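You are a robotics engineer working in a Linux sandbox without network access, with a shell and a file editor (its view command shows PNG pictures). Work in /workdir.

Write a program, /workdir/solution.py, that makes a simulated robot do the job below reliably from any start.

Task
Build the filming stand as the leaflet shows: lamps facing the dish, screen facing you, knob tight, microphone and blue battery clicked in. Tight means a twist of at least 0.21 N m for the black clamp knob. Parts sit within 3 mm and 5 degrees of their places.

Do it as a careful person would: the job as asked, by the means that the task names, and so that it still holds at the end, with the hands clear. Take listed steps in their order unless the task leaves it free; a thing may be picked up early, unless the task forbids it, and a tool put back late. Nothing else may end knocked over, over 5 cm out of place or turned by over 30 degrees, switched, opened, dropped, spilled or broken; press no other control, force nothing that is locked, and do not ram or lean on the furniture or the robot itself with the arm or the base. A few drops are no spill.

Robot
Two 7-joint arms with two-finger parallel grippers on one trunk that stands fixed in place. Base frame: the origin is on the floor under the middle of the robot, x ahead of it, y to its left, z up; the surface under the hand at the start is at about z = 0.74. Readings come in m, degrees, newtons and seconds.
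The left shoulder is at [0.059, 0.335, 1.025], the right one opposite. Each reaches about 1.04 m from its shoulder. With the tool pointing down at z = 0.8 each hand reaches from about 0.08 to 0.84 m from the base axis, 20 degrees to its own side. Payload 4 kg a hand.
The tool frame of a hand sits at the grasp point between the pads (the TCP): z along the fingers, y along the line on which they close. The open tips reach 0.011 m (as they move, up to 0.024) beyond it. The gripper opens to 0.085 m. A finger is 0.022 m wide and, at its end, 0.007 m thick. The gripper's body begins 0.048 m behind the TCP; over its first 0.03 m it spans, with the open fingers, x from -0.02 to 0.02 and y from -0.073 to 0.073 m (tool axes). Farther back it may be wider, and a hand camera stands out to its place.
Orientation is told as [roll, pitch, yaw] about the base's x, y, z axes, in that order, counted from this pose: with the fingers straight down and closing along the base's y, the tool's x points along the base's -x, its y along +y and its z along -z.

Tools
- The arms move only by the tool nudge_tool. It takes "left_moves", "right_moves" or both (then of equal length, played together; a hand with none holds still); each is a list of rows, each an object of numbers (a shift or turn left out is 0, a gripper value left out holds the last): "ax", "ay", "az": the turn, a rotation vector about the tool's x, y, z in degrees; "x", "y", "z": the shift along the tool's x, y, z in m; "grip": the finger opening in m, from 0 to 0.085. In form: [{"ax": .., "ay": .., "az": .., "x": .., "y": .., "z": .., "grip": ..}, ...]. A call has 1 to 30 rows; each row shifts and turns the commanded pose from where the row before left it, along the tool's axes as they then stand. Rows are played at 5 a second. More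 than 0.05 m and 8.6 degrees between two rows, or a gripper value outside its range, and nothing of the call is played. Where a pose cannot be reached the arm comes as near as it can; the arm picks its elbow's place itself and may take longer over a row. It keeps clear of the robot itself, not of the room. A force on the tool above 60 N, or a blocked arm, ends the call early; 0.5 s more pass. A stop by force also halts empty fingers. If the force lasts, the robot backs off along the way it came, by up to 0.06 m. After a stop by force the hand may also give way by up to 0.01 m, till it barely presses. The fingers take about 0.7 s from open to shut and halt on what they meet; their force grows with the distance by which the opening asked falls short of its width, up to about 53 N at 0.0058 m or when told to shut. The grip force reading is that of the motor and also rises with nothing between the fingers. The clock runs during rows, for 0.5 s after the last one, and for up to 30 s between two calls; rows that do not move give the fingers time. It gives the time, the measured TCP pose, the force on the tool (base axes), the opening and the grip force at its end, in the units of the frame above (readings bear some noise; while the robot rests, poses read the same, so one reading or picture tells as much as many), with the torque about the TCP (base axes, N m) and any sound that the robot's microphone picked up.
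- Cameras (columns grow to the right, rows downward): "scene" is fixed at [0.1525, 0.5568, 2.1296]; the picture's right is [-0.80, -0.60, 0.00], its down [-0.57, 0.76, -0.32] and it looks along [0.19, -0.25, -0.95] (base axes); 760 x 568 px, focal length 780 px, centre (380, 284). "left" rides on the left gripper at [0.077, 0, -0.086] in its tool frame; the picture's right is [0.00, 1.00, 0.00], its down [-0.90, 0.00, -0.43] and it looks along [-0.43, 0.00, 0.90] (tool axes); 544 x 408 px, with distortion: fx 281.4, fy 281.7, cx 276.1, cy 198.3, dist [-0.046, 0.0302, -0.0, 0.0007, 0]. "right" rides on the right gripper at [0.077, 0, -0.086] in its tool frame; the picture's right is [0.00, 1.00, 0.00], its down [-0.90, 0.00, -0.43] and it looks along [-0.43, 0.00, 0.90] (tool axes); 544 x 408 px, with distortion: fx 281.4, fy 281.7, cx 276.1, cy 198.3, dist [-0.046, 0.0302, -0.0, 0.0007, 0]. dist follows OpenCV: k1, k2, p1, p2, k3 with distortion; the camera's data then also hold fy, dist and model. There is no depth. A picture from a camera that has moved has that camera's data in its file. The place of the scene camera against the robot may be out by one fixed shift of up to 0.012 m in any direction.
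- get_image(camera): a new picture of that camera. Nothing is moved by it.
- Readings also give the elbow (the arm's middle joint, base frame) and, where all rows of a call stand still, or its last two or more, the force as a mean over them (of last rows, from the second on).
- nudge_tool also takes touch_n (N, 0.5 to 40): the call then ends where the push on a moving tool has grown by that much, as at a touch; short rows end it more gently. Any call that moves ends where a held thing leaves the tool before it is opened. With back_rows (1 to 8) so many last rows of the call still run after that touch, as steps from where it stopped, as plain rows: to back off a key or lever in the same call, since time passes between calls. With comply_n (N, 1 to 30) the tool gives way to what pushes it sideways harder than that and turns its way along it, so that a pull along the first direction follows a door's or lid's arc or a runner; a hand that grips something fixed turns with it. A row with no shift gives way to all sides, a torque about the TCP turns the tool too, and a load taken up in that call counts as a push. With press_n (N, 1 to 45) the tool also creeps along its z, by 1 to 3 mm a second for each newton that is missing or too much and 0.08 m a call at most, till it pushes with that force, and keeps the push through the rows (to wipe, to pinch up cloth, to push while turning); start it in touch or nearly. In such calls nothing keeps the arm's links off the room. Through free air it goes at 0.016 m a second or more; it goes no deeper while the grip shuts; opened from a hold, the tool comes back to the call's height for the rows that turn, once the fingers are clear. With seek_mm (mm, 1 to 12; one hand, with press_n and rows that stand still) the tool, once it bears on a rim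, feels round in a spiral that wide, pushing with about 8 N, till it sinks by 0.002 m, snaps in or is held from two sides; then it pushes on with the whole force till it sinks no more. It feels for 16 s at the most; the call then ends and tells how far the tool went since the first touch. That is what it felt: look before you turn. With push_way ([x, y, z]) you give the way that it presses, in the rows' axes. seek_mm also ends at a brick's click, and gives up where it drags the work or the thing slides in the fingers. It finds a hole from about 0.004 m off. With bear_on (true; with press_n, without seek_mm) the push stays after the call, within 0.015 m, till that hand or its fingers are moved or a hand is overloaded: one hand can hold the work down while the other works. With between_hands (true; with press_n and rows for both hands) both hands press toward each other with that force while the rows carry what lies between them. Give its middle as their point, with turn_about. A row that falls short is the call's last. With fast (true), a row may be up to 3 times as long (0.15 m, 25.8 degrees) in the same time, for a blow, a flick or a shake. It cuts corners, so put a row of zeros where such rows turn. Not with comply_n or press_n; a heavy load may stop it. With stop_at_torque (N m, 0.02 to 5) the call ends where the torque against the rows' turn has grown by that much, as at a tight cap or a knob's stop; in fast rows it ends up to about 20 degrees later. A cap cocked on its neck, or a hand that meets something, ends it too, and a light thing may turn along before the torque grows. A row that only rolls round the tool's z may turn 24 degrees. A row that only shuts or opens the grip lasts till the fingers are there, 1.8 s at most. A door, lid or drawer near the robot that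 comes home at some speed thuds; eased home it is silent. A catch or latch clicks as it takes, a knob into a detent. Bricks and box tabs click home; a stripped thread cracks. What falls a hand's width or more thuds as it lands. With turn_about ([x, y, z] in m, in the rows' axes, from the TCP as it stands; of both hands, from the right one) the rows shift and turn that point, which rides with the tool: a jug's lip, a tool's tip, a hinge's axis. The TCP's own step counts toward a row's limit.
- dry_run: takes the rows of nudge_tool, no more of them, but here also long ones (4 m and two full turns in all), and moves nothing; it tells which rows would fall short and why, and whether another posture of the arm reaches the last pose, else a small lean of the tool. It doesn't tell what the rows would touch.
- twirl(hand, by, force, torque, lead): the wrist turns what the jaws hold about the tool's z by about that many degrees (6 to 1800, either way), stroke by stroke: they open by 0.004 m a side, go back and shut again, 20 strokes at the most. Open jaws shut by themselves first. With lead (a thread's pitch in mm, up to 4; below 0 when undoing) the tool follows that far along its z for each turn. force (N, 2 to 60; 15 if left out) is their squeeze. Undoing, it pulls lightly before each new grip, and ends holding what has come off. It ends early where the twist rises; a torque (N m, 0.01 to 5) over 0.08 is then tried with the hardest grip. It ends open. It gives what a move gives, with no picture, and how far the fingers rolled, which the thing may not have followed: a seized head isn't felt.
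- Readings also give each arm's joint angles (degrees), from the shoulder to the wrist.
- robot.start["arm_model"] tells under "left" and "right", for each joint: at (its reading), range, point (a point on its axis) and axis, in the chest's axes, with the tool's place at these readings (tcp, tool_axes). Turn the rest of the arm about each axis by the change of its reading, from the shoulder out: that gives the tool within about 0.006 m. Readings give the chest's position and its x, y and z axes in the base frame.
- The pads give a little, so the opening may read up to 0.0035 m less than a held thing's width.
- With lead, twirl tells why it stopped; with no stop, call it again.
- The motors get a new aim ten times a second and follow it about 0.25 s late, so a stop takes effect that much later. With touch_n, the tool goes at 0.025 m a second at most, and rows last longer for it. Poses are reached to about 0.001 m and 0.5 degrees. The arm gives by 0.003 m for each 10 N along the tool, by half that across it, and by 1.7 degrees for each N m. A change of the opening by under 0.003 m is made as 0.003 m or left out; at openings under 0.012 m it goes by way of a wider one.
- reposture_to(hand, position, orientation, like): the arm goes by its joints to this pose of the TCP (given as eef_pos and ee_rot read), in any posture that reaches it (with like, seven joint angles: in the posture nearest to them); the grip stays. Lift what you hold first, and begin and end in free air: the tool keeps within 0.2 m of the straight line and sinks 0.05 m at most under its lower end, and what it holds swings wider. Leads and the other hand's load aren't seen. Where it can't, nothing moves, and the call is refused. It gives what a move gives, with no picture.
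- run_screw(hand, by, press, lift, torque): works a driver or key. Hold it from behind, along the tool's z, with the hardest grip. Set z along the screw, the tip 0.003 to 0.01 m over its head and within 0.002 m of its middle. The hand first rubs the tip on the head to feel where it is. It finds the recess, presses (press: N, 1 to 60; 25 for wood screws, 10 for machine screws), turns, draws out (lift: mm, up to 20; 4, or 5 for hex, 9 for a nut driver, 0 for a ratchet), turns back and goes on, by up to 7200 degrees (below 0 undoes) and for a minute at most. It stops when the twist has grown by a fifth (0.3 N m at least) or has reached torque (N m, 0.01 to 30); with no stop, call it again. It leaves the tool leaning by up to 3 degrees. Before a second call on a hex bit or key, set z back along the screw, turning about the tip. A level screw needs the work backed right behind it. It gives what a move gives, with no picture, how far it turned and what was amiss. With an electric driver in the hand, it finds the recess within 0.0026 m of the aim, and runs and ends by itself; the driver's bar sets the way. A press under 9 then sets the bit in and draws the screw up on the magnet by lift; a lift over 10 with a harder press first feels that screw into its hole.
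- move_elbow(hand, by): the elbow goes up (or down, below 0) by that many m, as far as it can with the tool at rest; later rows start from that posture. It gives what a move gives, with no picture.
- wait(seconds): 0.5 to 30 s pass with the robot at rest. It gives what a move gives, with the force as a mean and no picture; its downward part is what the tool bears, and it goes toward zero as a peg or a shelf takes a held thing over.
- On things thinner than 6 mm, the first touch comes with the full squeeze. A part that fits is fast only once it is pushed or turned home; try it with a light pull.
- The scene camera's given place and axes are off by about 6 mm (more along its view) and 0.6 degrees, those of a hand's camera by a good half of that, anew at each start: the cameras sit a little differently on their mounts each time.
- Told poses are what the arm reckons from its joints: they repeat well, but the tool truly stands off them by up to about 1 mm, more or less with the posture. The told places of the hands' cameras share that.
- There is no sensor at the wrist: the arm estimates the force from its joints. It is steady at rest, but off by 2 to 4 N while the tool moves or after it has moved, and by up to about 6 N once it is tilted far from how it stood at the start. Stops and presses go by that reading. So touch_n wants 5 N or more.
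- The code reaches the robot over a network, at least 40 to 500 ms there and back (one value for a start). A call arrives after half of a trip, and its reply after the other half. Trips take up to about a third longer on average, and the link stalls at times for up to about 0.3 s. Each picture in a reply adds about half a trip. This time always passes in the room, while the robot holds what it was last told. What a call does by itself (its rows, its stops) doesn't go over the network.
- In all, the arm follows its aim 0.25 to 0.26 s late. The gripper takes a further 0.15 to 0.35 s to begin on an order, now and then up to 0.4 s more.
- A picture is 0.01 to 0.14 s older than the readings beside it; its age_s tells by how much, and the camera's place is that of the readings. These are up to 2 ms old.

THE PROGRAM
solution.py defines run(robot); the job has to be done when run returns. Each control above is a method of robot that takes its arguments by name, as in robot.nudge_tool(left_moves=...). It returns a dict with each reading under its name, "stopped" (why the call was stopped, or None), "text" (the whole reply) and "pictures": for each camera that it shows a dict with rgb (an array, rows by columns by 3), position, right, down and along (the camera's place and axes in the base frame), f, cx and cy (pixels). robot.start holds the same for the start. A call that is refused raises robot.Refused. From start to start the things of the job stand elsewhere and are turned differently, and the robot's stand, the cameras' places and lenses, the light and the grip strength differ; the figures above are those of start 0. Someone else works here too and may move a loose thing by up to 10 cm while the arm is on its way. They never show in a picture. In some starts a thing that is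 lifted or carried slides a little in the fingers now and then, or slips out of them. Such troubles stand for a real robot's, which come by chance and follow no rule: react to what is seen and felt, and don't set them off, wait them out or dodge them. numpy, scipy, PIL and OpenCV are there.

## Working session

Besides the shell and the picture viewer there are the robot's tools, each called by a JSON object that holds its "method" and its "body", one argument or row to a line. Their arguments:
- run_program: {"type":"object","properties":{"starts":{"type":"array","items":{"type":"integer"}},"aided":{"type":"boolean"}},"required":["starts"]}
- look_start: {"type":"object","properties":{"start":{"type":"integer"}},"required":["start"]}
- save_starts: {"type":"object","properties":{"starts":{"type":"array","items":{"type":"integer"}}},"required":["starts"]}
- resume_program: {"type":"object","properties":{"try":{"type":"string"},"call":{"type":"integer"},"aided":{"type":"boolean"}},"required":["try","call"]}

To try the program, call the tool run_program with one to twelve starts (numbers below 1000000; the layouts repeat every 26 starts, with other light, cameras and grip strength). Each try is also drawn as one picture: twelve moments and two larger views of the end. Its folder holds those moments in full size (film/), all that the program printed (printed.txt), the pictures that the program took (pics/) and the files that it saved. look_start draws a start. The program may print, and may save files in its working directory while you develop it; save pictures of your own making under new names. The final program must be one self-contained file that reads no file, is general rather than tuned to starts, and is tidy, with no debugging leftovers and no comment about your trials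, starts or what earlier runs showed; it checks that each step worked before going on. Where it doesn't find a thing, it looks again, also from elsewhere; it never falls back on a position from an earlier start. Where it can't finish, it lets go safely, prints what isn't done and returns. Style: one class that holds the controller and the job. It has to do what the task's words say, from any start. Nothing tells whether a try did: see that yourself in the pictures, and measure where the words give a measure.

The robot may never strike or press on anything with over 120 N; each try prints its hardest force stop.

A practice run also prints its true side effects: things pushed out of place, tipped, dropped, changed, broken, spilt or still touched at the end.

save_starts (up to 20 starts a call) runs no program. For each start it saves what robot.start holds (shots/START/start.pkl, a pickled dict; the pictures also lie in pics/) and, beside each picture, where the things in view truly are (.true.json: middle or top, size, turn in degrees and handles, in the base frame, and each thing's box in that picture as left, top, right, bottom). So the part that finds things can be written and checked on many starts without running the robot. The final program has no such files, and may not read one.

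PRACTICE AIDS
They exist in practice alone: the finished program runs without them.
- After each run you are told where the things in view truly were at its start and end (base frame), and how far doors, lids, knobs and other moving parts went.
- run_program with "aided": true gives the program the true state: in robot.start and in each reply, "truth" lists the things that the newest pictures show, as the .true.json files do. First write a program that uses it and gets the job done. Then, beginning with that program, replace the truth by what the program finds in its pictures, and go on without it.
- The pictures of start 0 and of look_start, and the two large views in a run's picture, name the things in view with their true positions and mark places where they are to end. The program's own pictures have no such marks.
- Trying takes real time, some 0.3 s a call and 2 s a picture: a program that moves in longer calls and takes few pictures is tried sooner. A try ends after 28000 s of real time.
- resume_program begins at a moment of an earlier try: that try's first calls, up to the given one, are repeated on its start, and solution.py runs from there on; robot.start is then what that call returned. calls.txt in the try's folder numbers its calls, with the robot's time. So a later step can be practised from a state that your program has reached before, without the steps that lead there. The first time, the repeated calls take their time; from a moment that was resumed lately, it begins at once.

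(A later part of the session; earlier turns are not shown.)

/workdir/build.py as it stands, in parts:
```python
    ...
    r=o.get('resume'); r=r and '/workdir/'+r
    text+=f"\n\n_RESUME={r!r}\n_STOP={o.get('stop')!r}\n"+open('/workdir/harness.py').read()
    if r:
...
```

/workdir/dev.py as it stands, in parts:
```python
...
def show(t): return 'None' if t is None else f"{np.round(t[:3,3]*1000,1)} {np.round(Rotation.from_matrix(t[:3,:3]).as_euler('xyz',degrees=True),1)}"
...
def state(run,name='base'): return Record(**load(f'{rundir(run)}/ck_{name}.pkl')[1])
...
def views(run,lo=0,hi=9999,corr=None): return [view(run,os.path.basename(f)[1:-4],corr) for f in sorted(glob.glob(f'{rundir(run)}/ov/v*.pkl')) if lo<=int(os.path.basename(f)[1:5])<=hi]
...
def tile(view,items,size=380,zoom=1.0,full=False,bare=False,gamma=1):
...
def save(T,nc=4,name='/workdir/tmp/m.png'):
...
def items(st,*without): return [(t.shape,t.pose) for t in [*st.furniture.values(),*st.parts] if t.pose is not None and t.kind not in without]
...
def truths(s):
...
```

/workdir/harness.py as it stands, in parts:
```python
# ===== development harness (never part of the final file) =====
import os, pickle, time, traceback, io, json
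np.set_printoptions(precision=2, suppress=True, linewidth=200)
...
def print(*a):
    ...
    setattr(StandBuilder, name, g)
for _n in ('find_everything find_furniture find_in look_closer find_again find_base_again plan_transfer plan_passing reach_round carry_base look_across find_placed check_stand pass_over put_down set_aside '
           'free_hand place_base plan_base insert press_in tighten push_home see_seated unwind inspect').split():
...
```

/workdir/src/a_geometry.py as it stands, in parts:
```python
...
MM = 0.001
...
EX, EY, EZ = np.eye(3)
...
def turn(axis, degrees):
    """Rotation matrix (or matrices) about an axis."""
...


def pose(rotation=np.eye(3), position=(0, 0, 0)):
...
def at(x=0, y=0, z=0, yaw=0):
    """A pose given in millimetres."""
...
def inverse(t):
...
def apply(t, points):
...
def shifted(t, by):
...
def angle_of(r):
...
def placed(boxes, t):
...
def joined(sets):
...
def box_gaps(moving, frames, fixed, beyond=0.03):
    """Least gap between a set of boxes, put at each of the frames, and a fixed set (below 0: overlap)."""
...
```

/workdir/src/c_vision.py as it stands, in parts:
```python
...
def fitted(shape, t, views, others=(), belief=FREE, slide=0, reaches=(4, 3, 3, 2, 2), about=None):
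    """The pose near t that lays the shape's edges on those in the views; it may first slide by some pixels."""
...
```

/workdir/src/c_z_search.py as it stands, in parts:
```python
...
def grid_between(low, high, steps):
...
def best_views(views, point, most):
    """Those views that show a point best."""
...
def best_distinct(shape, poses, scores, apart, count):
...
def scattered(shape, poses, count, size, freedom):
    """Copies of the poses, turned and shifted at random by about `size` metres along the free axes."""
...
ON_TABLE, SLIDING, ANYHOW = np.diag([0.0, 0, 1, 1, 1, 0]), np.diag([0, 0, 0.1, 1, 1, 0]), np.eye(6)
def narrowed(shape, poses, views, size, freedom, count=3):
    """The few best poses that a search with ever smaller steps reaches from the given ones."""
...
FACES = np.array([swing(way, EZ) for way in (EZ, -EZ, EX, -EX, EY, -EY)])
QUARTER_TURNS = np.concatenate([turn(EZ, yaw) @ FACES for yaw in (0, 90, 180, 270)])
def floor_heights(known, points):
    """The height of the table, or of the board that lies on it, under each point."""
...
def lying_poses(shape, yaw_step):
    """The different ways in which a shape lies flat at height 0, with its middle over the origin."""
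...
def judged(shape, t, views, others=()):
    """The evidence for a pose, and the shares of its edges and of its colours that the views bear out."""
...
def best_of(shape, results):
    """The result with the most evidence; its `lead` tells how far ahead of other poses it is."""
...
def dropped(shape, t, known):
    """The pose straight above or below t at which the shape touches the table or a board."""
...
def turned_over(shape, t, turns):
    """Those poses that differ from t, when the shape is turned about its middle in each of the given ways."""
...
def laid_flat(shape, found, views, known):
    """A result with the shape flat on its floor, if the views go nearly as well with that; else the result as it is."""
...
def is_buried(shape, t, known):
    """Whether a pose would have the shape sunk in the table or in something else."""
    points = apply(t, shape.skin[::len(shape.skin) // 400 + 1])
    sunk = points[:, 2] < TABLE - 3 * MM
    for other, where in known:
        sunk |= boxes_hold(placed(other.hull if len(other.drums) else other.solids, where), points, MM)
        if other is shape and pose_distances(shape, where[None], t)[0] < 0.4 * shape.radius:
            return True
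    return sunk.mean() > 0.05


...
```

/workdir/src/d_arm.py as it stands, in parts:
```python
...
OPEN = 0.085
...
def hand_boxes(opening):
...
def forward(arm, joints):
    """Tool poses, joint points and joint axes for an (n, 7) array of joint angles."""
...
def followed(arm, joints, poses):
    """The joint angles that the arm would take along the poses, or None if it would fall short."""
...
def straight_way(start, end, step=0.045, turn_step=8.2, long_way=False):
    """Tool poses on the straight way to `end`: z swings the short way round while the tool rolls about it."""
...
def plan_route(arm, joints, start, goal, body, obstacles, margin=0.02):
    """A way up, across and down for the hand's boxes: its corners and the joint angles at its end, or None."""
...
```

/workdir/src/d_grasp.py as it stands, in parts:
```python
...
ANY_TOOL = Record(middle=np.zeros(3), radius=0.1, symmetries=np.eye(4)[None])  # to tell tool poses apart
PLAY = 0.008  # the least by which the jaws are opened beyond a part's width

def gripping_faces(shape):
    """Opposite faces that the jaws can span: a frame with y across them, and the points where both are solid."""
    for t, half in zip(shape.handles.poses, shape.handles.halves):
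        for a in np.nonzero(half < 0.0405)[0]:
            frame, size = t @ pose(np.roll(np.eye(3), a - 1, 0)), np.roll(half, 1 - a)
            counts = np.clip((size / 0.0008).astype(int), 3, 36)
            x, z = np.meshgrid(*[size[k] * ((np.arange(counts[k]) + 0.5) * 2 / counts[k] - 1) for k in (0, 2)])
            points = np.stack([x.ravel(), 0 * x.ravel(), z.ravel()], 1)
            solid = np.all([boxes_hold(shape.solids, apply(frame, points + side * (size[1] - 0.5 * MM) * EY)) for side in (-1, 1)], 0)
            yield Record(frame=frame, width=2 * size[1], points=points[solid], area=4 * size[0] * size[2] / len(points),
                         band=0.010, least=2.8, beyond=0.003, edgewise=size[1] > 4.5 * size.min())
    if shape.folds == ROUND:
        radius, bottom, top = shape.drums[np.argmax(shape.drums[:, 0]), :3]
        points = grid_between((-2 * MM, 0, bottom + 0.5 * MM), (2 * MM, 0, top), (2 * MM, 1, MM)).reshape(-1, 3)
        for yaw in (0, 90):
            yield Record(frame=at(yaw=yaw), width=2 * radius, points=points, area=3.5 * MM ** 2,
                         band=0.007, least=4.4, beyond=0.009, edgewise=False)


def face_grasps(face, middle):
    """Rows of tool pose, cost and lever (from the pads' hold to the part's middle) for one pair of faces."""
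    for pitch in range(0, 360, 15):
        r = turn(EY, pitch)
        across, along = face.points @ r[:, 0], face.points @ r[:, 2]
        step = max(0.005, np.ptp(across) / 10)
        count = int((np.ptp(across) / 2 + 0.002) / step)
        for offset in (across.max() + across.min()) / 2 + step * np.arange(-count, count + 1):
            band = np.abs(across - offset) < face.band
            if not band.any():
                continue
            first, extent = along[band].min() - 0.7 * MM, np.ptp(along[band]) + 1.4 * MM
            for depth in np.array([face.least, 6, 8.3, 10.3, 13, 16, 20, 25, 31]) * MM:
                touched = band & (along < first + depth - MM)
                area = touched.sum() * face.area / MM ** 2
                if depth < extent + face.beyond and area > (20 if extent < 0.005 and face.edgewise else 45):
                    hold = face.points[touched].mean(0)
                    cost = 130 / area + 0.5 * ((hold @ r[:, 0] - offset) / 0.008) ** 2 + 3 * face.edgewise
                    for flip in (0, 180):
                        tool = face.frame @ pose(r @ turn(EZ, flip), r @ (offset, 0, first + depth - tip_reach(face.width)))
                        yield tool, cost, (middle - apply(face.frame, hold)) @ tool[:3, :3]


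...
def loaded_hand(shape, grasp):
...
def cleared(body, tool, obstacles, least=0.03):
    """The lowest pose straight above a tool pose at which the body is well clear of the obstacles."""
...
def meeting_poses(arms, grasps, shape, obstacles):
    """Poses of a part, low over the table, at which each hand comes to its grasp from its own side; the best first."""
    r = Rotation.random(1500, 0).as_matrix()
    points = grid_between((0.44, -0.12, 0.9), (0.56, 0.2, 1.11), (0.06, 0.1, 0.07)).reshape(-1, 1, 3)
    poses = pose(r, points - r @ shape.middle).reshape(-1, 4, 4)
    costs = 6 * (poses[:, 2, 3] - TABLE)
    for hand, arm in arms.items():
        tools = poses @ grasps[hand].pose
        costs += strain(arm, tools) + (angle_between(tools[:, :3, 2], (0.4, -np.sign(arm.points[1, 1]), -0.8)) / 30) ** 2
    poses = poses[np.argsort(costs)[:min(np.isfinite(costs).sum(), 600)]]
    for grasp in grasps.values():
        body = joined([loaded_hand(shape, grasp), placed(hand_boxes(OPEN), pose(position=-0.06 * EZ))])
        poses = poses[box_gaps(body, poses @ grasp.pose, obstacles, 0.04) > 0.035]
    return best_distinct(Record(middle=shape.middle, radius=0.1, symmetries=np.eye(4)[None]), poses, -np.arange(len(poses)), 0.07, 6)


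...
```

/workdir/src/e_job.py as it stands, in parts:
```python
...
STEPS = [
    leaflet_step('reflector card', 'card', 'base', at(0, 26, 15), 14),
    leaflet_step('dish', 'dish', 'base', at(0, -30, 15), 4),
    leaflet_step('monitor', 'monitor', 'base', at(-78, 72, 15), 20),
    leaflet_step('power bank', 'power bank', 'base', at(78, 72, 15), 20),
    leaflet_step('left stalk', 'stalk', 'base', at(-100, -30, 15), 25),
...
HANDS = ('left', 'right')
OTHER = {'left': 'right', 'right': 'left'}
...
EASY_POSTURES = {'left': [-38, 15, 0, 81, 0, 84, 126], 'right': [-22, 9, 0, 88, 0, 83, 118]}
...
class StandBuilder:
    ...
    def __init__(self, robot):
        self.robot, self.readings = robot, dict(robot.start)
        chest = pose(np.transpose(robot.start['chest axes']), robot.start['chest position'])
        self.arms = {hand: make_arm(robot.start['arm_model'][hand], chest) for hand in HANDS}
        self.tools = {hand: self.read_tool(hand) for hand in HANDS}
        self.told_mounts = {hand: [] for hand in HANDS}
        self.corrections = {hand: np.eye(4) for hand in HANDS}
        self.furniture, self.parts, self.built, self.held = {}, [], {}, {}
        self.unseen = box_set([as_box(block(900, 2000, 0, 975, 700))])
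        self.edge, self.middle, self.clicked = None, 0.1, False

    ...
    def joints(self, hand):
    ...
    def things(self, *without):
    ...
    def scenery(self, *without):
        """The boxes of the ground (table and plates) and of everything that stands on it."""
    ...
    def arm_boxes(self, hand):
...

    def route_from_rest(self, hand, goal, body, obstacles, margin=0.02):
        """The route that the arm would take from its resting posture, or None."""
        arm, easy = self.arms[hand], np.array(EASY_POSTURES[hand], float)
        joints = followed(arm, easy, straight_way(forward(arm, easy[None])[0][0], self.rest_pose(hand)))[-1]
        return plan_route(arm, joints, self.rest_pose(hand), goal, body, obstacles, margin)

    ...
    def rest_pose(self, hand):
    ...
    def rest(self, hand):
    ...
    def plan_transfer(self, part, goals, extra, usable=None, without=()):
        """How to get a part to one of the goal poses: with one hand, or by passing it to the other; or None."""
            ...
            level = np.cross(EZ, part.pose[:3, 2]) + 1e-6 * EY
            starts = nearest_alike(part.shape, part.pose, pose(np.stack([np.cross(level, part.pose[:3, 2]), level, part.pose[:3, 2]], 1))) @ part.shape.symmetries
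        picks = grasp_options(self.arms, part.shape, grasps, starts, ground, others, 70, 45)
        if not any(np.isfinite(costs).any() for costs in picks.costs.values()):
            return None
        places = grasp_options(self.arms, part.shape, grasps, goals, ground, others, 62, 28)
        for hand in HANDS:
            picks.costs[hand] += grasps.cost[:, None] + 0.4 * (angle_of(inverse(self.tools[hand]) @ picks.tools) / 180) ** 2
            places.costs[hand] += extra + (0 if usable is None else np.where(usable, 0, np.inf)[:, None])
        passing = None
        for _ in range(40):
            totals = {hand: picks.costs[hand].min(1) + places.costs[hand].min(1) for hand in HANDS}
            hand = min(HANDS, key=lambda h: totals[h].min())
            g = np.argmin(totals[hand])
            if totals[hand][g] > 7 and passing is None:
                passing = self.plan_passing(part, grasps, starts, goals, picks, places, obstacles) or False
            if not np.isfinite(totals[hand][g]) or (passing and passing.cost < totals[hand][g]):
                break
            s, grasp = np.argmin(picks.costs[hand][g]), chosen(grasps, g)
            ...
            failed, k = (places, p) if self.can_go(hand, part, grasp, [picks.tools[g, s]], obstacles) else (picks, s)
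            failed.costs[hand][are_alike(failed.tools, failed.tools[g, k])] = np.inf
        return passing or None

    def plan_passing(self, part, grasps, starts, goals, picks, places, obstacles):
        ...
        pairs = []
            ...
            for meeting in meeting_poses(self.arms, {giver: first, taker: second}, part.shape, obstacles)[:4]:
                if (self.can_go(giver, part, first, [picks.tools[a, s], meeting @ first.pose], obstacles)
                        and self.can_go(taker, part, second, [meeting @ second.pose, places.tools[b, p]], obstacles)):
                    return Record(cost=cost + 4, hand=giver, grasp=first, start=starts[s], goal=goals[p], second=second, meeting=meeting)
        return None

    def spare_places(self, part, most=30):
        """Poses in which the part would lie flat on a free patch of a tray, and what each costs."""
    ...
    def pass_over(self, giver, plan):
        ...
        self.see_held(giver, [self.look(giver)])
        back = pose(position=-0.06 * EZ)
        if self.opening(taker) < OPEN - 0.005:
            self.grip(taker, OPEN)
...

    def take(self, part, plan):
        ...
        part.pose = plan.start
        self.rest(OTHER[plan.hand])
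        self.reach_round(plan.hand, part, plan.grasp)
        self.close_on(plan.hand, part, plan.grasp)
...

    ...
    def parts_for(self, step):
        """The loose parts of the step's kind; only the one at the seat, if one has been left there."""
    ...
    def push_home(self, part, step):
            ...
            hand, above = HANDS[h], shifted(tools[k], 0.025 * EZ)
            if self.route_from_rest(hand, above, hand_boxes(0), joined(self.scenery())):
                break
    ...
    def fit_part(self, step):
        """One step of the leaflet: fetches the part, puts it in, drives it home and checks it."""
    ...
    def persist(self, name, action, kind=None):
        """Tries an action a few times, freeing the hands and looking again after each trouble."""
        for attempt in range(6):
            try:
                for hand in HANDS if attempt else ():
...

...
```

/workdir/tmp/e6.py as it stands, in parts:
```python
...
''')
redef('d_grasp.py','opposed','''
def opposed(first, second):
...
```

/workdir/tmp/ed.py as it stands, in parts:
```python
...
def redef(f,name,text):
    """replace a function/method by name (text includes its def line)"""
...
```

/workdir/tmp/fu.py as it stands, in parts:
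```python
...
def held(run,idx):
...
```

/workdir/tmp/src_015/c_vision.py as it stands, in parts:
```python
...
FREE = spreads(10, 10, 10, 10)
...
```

```bash
cd /workdir && cat > tmp/e11.py <<'EOF'
from tmp.ed import *
f='c_z_search.py'
redef(f,'fit_at','''
def fit_at(shape, spot, views, known):
    """The best pose round a spot: lying flat, leaning, or one of these another way round."""
    floors = np.unique(floor_heights(known, spot + 0.7 * shape.radius * FACES[:, 2]))
    guesses = np.concatenate([shifted(lying_poses(shape, 10), [*spot[:2], floor]) for floor in floors])
    if spot[2] > floors.max() + shape.radius:
        guesses = np.concatenate([guesses, shifted(guesses, (spot[2] - floors.max() - 0.5 * shape.radius) * EZ)])
    size, results = 0.2 * shape.radius, []
    for spread, freedom in (([0, 0, 0.3, 1, 1, 0], ON_TABLE), ([1.6, 1.6, 0.3, 0.7, 0.7, 0.5], ANYHOW)):
        starts = scattered(shape, guesses, 1200 // len(guesses) + 9, size, np.diag(spread))
        results += fits_from(shape, starts, views, known, size, freedom)
    best = best_of(shape, results)
    if best.edges > 0.3 or best.edges > 0.18 and best.colours > 0.45:
        others = turned_over(shape, best.pose, QUARTER_TURNS)
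        starts = scattered(shape, others, 1400 // len(others), size, np.diag([0.2, 0.2, 0.2, 1, 1, 1]))
        results += fits_from(shape, starts, views, known, 0.6 * size)
        for other in turned_over(shape, best_of(shape, results).pose, turn(np.eye(3), 180)):
            results += [judged(shape, fitted(shape, t, views, known, slide=3), views, known) for t in (other, dropped(shape, other, known))]
        poses, evidence = np.array([found.pose for found in results]), np.array([found.evidence for found in results])
        for t in best_distinct(shape, poses, evidence, 0.5 * shape.radius, 2):
            results += fits_from(shape, scattered(shape, t[None], 500, 0.2 * size, ANYHOW), views, known, 0.2 * size, count=1)
    best = best_of(shape, [found for found in results if not is_buried(shape, found.pose, known)] or results)
    return laid_flat(shape, best, views, known)
''')
redef(f,'fits_from','''
def fits_from(shape, guesses, views, known, size, freedom=ANYHOW, belief=FREE, count=3):
    """The judged poses that the search and the fit reach from the guesses."""
    poses = narrowed(shape, guesses, views, size, freedom, count)
    return [judged(shape, fitted(shape, t, views, known, belief), views, known) for t in poses]
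''')
EOF
python tmp/e11.py; (python tmp/refind.py 016_start{55,52,54,56,61,64} 015_start{26,30} > tmp/o1.txt 2>&1 &  python tmp/refind.py 016_start{65,67,70,73,75} 015_start31 014_start{27,32,33,34} > tmp/o2.txt 2>&1; wait); cat tmp/o1.txt tmp/o2.txt | sed -E "s/'[a-z ]+ d=(9000|[0-5]) [^']*e=0.[5-9][^']*',? ?//g" | cut -c1-250
```

```text
016_start55 58s ['head d=226 [ 449. -291.  770.] e=0.74 c=0.90', 'camera d=285 [ 615. -448.  760.] e=0.55 c=0.88', ] closer: []
016_start52 35s ['camera d=93 [303.  -2. 766.] e=0.69 c=0.84', ] closer: ['knob']
016_start54 28s [] closer: ['knob']
016_start56 31s [] closer: []
016_start61 44s [] closer: ['camera']
016_start64 162s ['head d=1 [ 725. -389.  758.] e=0.48 c=0.86', 'knob d=43 [379. 350. 765.] e=0.56 c=0.93', 'power bank d=9000 [472. 206. 806.] e=0.41 c=0.68'] closer: ['head', 'power bank']
015_start26 41s [] closer: ['knob']
015_start30 29s [] closer: []
016_start65 42s [] closer: ['camera', 'knob']
016_start67 30s [] closer: ['camera']
016_start70 36s ['head d=582 [ 412. -101.  771.] e=0.64 c=0.78', ] closer: ['knob']
016_start73 33s [] closer: []
016_start75 58s [] closer: []
015_start31 40s [] closer: ['knob']
014_start27 39s [] closer: ['windshield', 'knob']
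014_start32 37s [] closer: []
014_start33 42s [] closer: []
014_start34 31s [] closer: ['head']
```

```bash
cd /workdir && cat > tmp/e12.py <<'EOF'
from tmp.ed import *
f='c_z_search.py'
sub(f,"where), points, MM)","where), points, 2.5 * MM if other.floor else MM)")
sub(f,"""    best = best_of(shape, [found for found in results if not is_buried""","""    for found in results:
        found.evidence *= 0.85 if found.pose[2, 3] - dropped(shape, found.pose, known)[2, 3] > 0.003 else 1
    best = best_of(shape, [found for found in results if not is_buried""")
p='/workdir/harness.py'
sub(p,"import os, pickle, time, traceback, io, json","import os, pickle, time, traceback, io, json, warnings\nwarnings.filterwarnings('ignore')")
sub(p,"'find_everything find_furniture find_in ","'find_everything find_furniture find_parts find_in ")
EOF
python tmp/e12.py; (python tmp/refind.py 016_start64 > tmp/o1.txt 2>&1 & timeout 500 python tmp/sim.py 016_start52 016_start54 | cut -c1-600; wait); cat tmp/o1.txt; python build.py
```

```text
== 016_start52
left lamp battery: there is no way for the left hand
left lamp battery: there is no way for the left hand
left lamp battery: there is no way for the left hand
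left lamp battery: there is no way for the left hand
left lamp battery: there is no way for the left hand
left lamp battery: there is no way for the left hand
gave up on the left lamp battery
Not done: left lamp battery, right lamp battery, column, boom, knob, microphone, camera, windshield, blue battery
bas[] refcar[l0 x39] dis[l1 x53] mon[l0 x36] powban[l0 x44] lefsta[l0 x37] rigsta[l0 x37] leflam[l0 REPOSTURE x49] riglam[l0 x44] lefdif[l2 x40] rigdif[r2 x41] leflambat[l2 REPOSTURE] clock 385 calls 167
== 016_start54
microphone: there is no way to take a microphone to its place
microphone: there is no way to take a microphone to its place
microphone: there is no way to take a microphone to its place
microphone: there is no way to take a microphone to its place
microphone: there is no way to take a microphone to its place
microphone: there is no way to take a microphone to its place
gave up on the microphone
Not done: microphone, camera, windshield, blue battery
bas[] refcar[l0 x42] dis[l1 x45] mon[l0 x38] powban[l0 x39] lefsta[l0 x34] rigsta[l0 x40] leflam[r3 x25] riglam[r0 x44] lefdif[l2 x40] rigdif[r2 x42] leflambat[l1 x53] riglambat[r1 x71] col[l1 REPOSTURE x37] boo[l1 x70] kno[l4 x70] mic[102s ] clock 492 calls 237
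016_start64 101s ['head d=1 [ 725. -389.  758.] e=0.48 c=0.86', 'power bank d=9000 [474. 221. 792.] e=0.61 c=0.76'] closer: ['head']
2741 lines
```

```bash
cd /workdir && cat > tmp/dry_to.py <<'EOF'
from tmp.sim import *
def upto(r,name):
    b=Dry(state(r));b.out=[];b.find_everything=lambda:None
    for p in b.parts:
        if p.pose is None:
            c=([t['centre'] for t in truths(int(r.split('start')[-1])) if t['kind']==p.kind]+[(0.6,-0.45,0.76)])[0];p.pose=pose(position=np.array(c)-p.shape.middle);p.doubtful=False
    b.persist('base',b.place_base)
    for s in STEPS:
        if s.name==name: return b,s
        b.persist(s.name,functools.partial(b.fit_part,s),s.kind)
EOF
cat > tmp/t3.py <<'EOF'
from tmp.dry_to import *
b,s=upto('016_start52','left lamp battery')
try: b.fit_part(s)
except RuntimeError: print(traceback.format_exc()[-700:])
print({h:show(b.tools[h]) for h in HANDS},b.joints('left'),b.held.keys(),[show(p.pose) for p in b.parts if p.kind=='yellow battery'],show(b.built['base'].pose))
EOF
cat > tmp/t4.py <<'EOF'
from tmp.dry_to import *
b,s=upto('016_start54','microphone')
p=b.parts_for(s)[0];print(show(p.pose),[(o.kind,round(box_gaps(o.shape.hull,o.pose,placed(p.shape.hull,p.pose),0.1)[0]*1000)) for o in b.things(p) if box_gaps(o.shape.hull,o.pose,placed(p.shape.hull,p.pose),0.1)[0]<0.05])
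print('spare',b.plan_transfer(p,*b.spare_places(p)))
for n,t in b.furniture.items(): print(n,show(t.pose))
V=views('016_start54',0,64,b.corrections);near=best_views(V,apply(p.pose,p.shape.middle),3);save([tile(v,[(p.shape,p.pose)],size=330,zoom=0.4) for v in near],3)
EOF
(python tmp/t3.py > tmp/o1.txt 2>&1 & python tmp/t4.py; wait); cat tmp/o1.txt
```

```text
[ 538.2 -104.8  759. ] [  90.  -60. -179.] [('beige tray', 0)]
spare None
beige tray [ 482.3 -179.7  740. ] [ -0.   -0.1 -90. ]
grey tray [482.6 439.4 739.9] [ -0.    0.1 -90. ]
base [533.1 135.7 740.1] [ -0.   -0.1 -92. ]
leaflet [736.7 159.7 741. ] [-30.    0.  -92.4]
an)
                                                                                                                       ~~~~~~~~~~~~~^^^^^^^^^^^
  File "/workdir/src/e_job.py", line 598, in fetch
    self.rise(self.take(part, plan))
              ~~~~~~~~~^^^^^^^^^^^^
  File "/workdir/src/e_job.py", line 592, in take
    self.reach_round(plan.hand, part, plan.grasp)
    ~~~~~~~~~~~~~~~~^^^^^^^^^^^^^^^^^^^^^^^^^^^^^
  File "/workdir/src/e_job.py", line 546, in reach_round
    self.travel(hand, above)
    ~~~~~~~~~~~^^^^^^^^^^^^^
  File "/workdir/src/e_job.py", line 230, in travel
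    raise RuntimeError(f'there is no way for the {hand} hand')
RuntimeError: there is no way for the left hand

{'left': '[ 410.   710.2 1070. ] [-180.    0.  -90.]', 'right': '[ 410.  -349.8 1070. ] [180.   0.  90.]'} [-45.74  28.76   3.17  63.77  -1.52  87.5  138.6 ] dict_keys([]) ['[ 455.1 -186.8  750. ] [-0.   0.  64.8]', '[ 567.4 -164.7  750. ] [-0.  -0.  27.5]'] [539.1 179.2 740.1] [  0.   -0.  -84.7]
```

View /workdir/tmp/m.png

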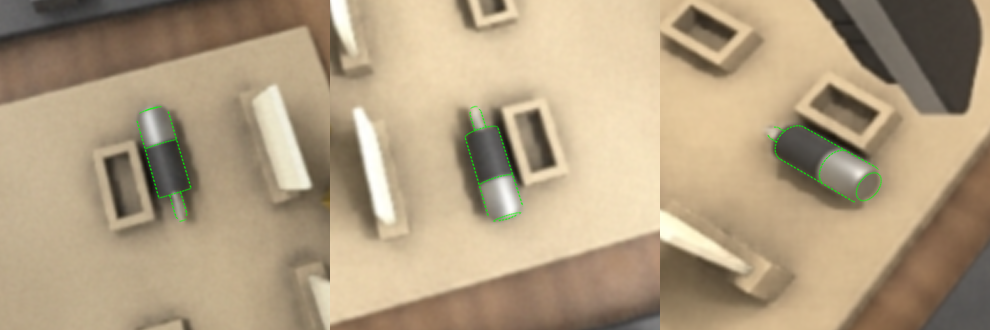

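```bash
cd /workdir && cat > tmp/e13.py <<'EOF'
from tmp.ed import *
f='d_grasp.py'
sub(f,"""                         band=0.007, least=4.4, beyond=0.009, edgewise=False)
""","""                         band=0.009, least=4.4, beyond=0.009, edgewise=False)
        if top > 3 * radius:
            length, points = shape.corners[:, 2].max(), grid_between((-MM, 0, -MM), (MM, 0, MM), (MM, 1, MM)).reshape(-1, 3)
            yield Record(frame=pose(turn(EX, 90), length / 2 * EZ), width=length, points=points, area=6 * MM ** 2,
                         band=0.006, least=6, beyond=0.007, edgewise=True)
""")
sub(f,"count = int((np.ptp(across) / 2 + 0.002) / step)","count = int((np.ptp(across) / 2 + 0.0035) / step)")
redef(f,'are_alike','''
def are_alike(tools, tool, degrees=10):
    """Whether tool poses are so near to one that they are not worth trying after it."""
    between = inverse(tool) @ tools
    return (angle_of(between) < degrees) & (np.linalg.norm(between[..., :3, 3], axis=-1) < 0.0012 * degrees)
''')
f='e_job.py'
redef(f,'route_from_rest','''
    def rest_joints(self, hand):
        arm, easy = self.arms[hand], np.array(EASY_POSTURES[hand], float)
        return followed(arm, easy, straight_way(forward(arm, easy[None])[0][0], self.rest_pose(hand)))[-1]

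    def resting_boxes(self, hand):
        return arm_boxes(self.arms[hand], self.rest_joints(hand), self.rest_pose(hand), OPEN)

    def route_from_rest(self, hand, goal, body, obstacles, margin=0.02):
        """The route that the arm would take from its resting posture, or None."""
        return plan_route(self.arms[hand], self.rest_joints(hand), self.rest_pose(hand), goal, body, obstacles, margin)
''')
sub(f,"if self.route_from_rest(hand, above, hand_boxes(0), joined(self.scenery())):","if self.route_from_rest(hand, above, hand_boxes(0), joined([*self.scenery(), self.resting_boxes(OTHER[hand])])):")
redef(f,'can_go','''
    def joints_after(self, hand, joints, part, grasp, tools, obstacles, loaded=False):
        """An arm's joints after it has come down on each tool pose in turn, with the part from the first on; or None."""
        arm, carrying = self.arms[hand], loaded_hand(part.shape, grasp)
        now, aside = forward(arm, joints[None])[0][0], self.resting_boxes(OTHER[hand])
        for tool in tools:
            about = obstacles if loaded else joined([obstacles, placed(part.shape.hull, tool @ inverse(grasp.pose))])
            body = carrying if loaded else hand_boxes(OPEN)
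            above, after = cleared(body, tool, about), cleared(carrying, tool, obstacles)
            down = straight_way(above, tool, 0.01)
            if box_gaps(hand_boxes(min(grasp.width + PLAY, OPEN)), down, obstacles).min() < 0.5 * MM:
                return None
            route = plan_route(arm, joints, now, above, body, joined([about, aside]))
            track = route and followed(arm, route.joints, np.concatenate([down[::3], straight_way(tool, after, 0.03)]))
            if track is None:
                return None
            joints, now, loaded = track[-1], after, True
        return joints

    def can_go(self, hand, *task):
        """Whether an arm can do that from where it is, or else from its resting posture."""
        return any(self.joints_after(hand, joints, *task) is not None for joints in (self.joints(hand), self.rest_joints(hand)))

    def can_pass(self, giver, part, first, second, poses, obstacles):
        """Whether the giver can take a part from the first pose to the second, and the other hand from there to the third."""
        start, meeting, goal = poses
        taker, arm = OTHER[giver], self.arms[giver]
        joints = self.joints_after(giver, self.rest_joints(giver), part, first, [start @ first.pose, meeting @ first.pose], obstacles)
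        track = None if joints is None else followed(arm, joints, (meeting @ first.pose)[None])
        if track is None:
            return False
        holding = [arm_boxes(arm, track[0], meeting @ first.pose, first.width), placed(part.shape.hull, meeting)]
        route = self.route_from_rest(taker, meeting @ second.pose @ STEP_BACK, hand_boxes(OPEN), joined([obstacles, *holding]), 0.023)
        track = route and followed(self.arms[taker], route.joints, (meeting @ second.pose)[None])
        return track is not None and self.joints_after(taker, track[0], part, second, [goal @ second.pose], obstacles, True) is not None
''')
sub(f,"""                if (self.can_go(giver, part, first, [picks.tools[a, s], meeting @ first.pose], obstacles)
                        and self.can_go(taker, part, second, [meeting @ second.pose, places.tools[b, p]], obstacles)):
""","""                if self.can_pass(giver, part, first, second, (starts[s], meeting, goals[p]), obstacles):
""")
sub(f,"        back = pose(position=-0.06 * EZ)\n","")
sub(f," @ back"," @ STEP_BACK",0)
sub('d_grasp.py',"PLAY = 0.008  #","STEP_BACK = at(z=-60)  # where a hand waits before it takes a part from the other\nPLAY = 0.008  #")
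sub('d_grasp.py',"placed(hand_boxes(OPEN), pose(position=-0.06 * EZ))","placed(hand_boxes(OPEN), STEP_BACK)")
sub(f,"""            places.costs[hand] += extra +""","""            picks.costs[hand] += sum(0.7 + 3 * are_alike(picks.tools, tool, 25) for tool in self.tried[hand])
            places.costs[hand] += extra +""")
sub(f,"""        self.rest(OTHER[plan.hand])
        self.reach_round""","""        self.tried[plan.hand].append(plan.start @ plan.grasp.pose)
        self.rest(OTHER[plan.hand])
        self.reach_round""")
sub(f,"""        for attempt in range(6):
            try:""","""        self.tried = {hand: [] for hand in HANDS}
        for attempt in range(7):
            try:""")
sub(f,"        self.corrections = {hand: np.eye(4) for hand in HANDS}\n","        self.corrections = {hand: np.eye(4) for hand in HANDS}\n        self.tried = {hand: [] for hand in HANDS}\n")
EOF
python tmp/e13.py; (timeout 570 python tmp/sim.py 016_start{52,55,61,64} > tmp/o1.txt 2>&1 & timeout 570 python tmp/sim.py 016_start{54,73,70,56} > tmp/o2.txt 2>&1; wait); cat tmp/o1.txt tmp/o2.txt | sed -E 's/ x[0-9]+//g; s/[a-z]+\[[lr][0-3]\] //g' | cut -c1-500
```

```text
== 016_start52
The filming stand is built.
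bas[] leflam[l0 REPOSTURE] kno[r1 aside knob l1] mic[r>6] cam[r>5] blubat[l8] clock 717 calls 334
== 016_start55
The filming stand is built.
bas[to [547.8  74.3 740. ] [  0.   0. -90.] REPOSTURE] rigsta[l2 NOVIEW] leflam[l6 NOVIEW] rigdif[r3 SHORTre:shift_to REPOSTURE] mic[r6] cam[r>6] win[r>5 REPOSTURE] blubat[r>9] clock 793 calls 351
== 016_start61
The filming stand is built.
bas[to [559.2  79.2 740. ] [  0.   0. -90.] REPOSTURE] refcar[l0 REPOSTURE] lefdif[r7 EDGE] rigdif[r6 EDGE] riglambat[r>7] col[l1 SHORTrq5:shift_to REPOSTURE] mic[r>6] cam[r6] win[l1 REPOSTURE] blubat[r>8] clock 837 calls 364
== 016_start64
The filming stand is built.
bas[] riglam[r>5] leflambat[r1 REPOSTURE] mic[r5] win[r5] blubat[r>12] clock 680 calls 320
== 016_start54
The filming stand is built.
bas[] col[l0 REPOSTURE] kno[l4] mic[r>8] blubat[r1 aside blue battery r>9] clock 711 calls 335
== 016_start73
The filming stand is built.
bas[] powban[l>5] riglambat[r>6] mic[r5] win[r6 SHORTrq5:shift_to REPOSTURE] blubat[r9] clock 695 calls 320
== 016_start70
The filming stand is built.
bas[to [547.5  25.9 740. ] [  0.   0. -90.] REPOSTURE] dis[l1 REPOSTURE] powban[l>5] riglam[r>5] mic[r6] blubat[r8] clock 736 calls 340
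== 016_start56
The filming stand is built.
bas[to [472.  -24.6 740. ] [  0.   0. -90.] REPOSTURE] refcar[l0 SHORTre:follow SHORTrq5:follow] rigsta[l0 SHORTrq6:shift_to REPOSTURE] mic[r>6] blubat[r>8] clock 787 calls 351
```

```bash
cd /workdir && python build.py && wc -l solution.py src/*.py && python -c "import ast;ast.parse(open('solution.py').read());print('ok')" && ls runs | tail -20
```

```text
2770 lines
  2769 solution.py
   419 src/a_geometry.py
    70 src/b_parts.py
   275 src/c_vision.py
   400 src/c_z_search.py
   204 src/d_arm.py
   229 src/d_grasp.py
  1060 src/e_job.py
  5426 total
ok
014_start30
014_start31
014_start32
014_start33
014_start34
015_start26
015_start30
015_start31
016_start52
016_start54
016_start55
016_start56
016_start61
016_start62
016_start64
016_start65
016_start67
016_start70
016_start73
016_start75
```

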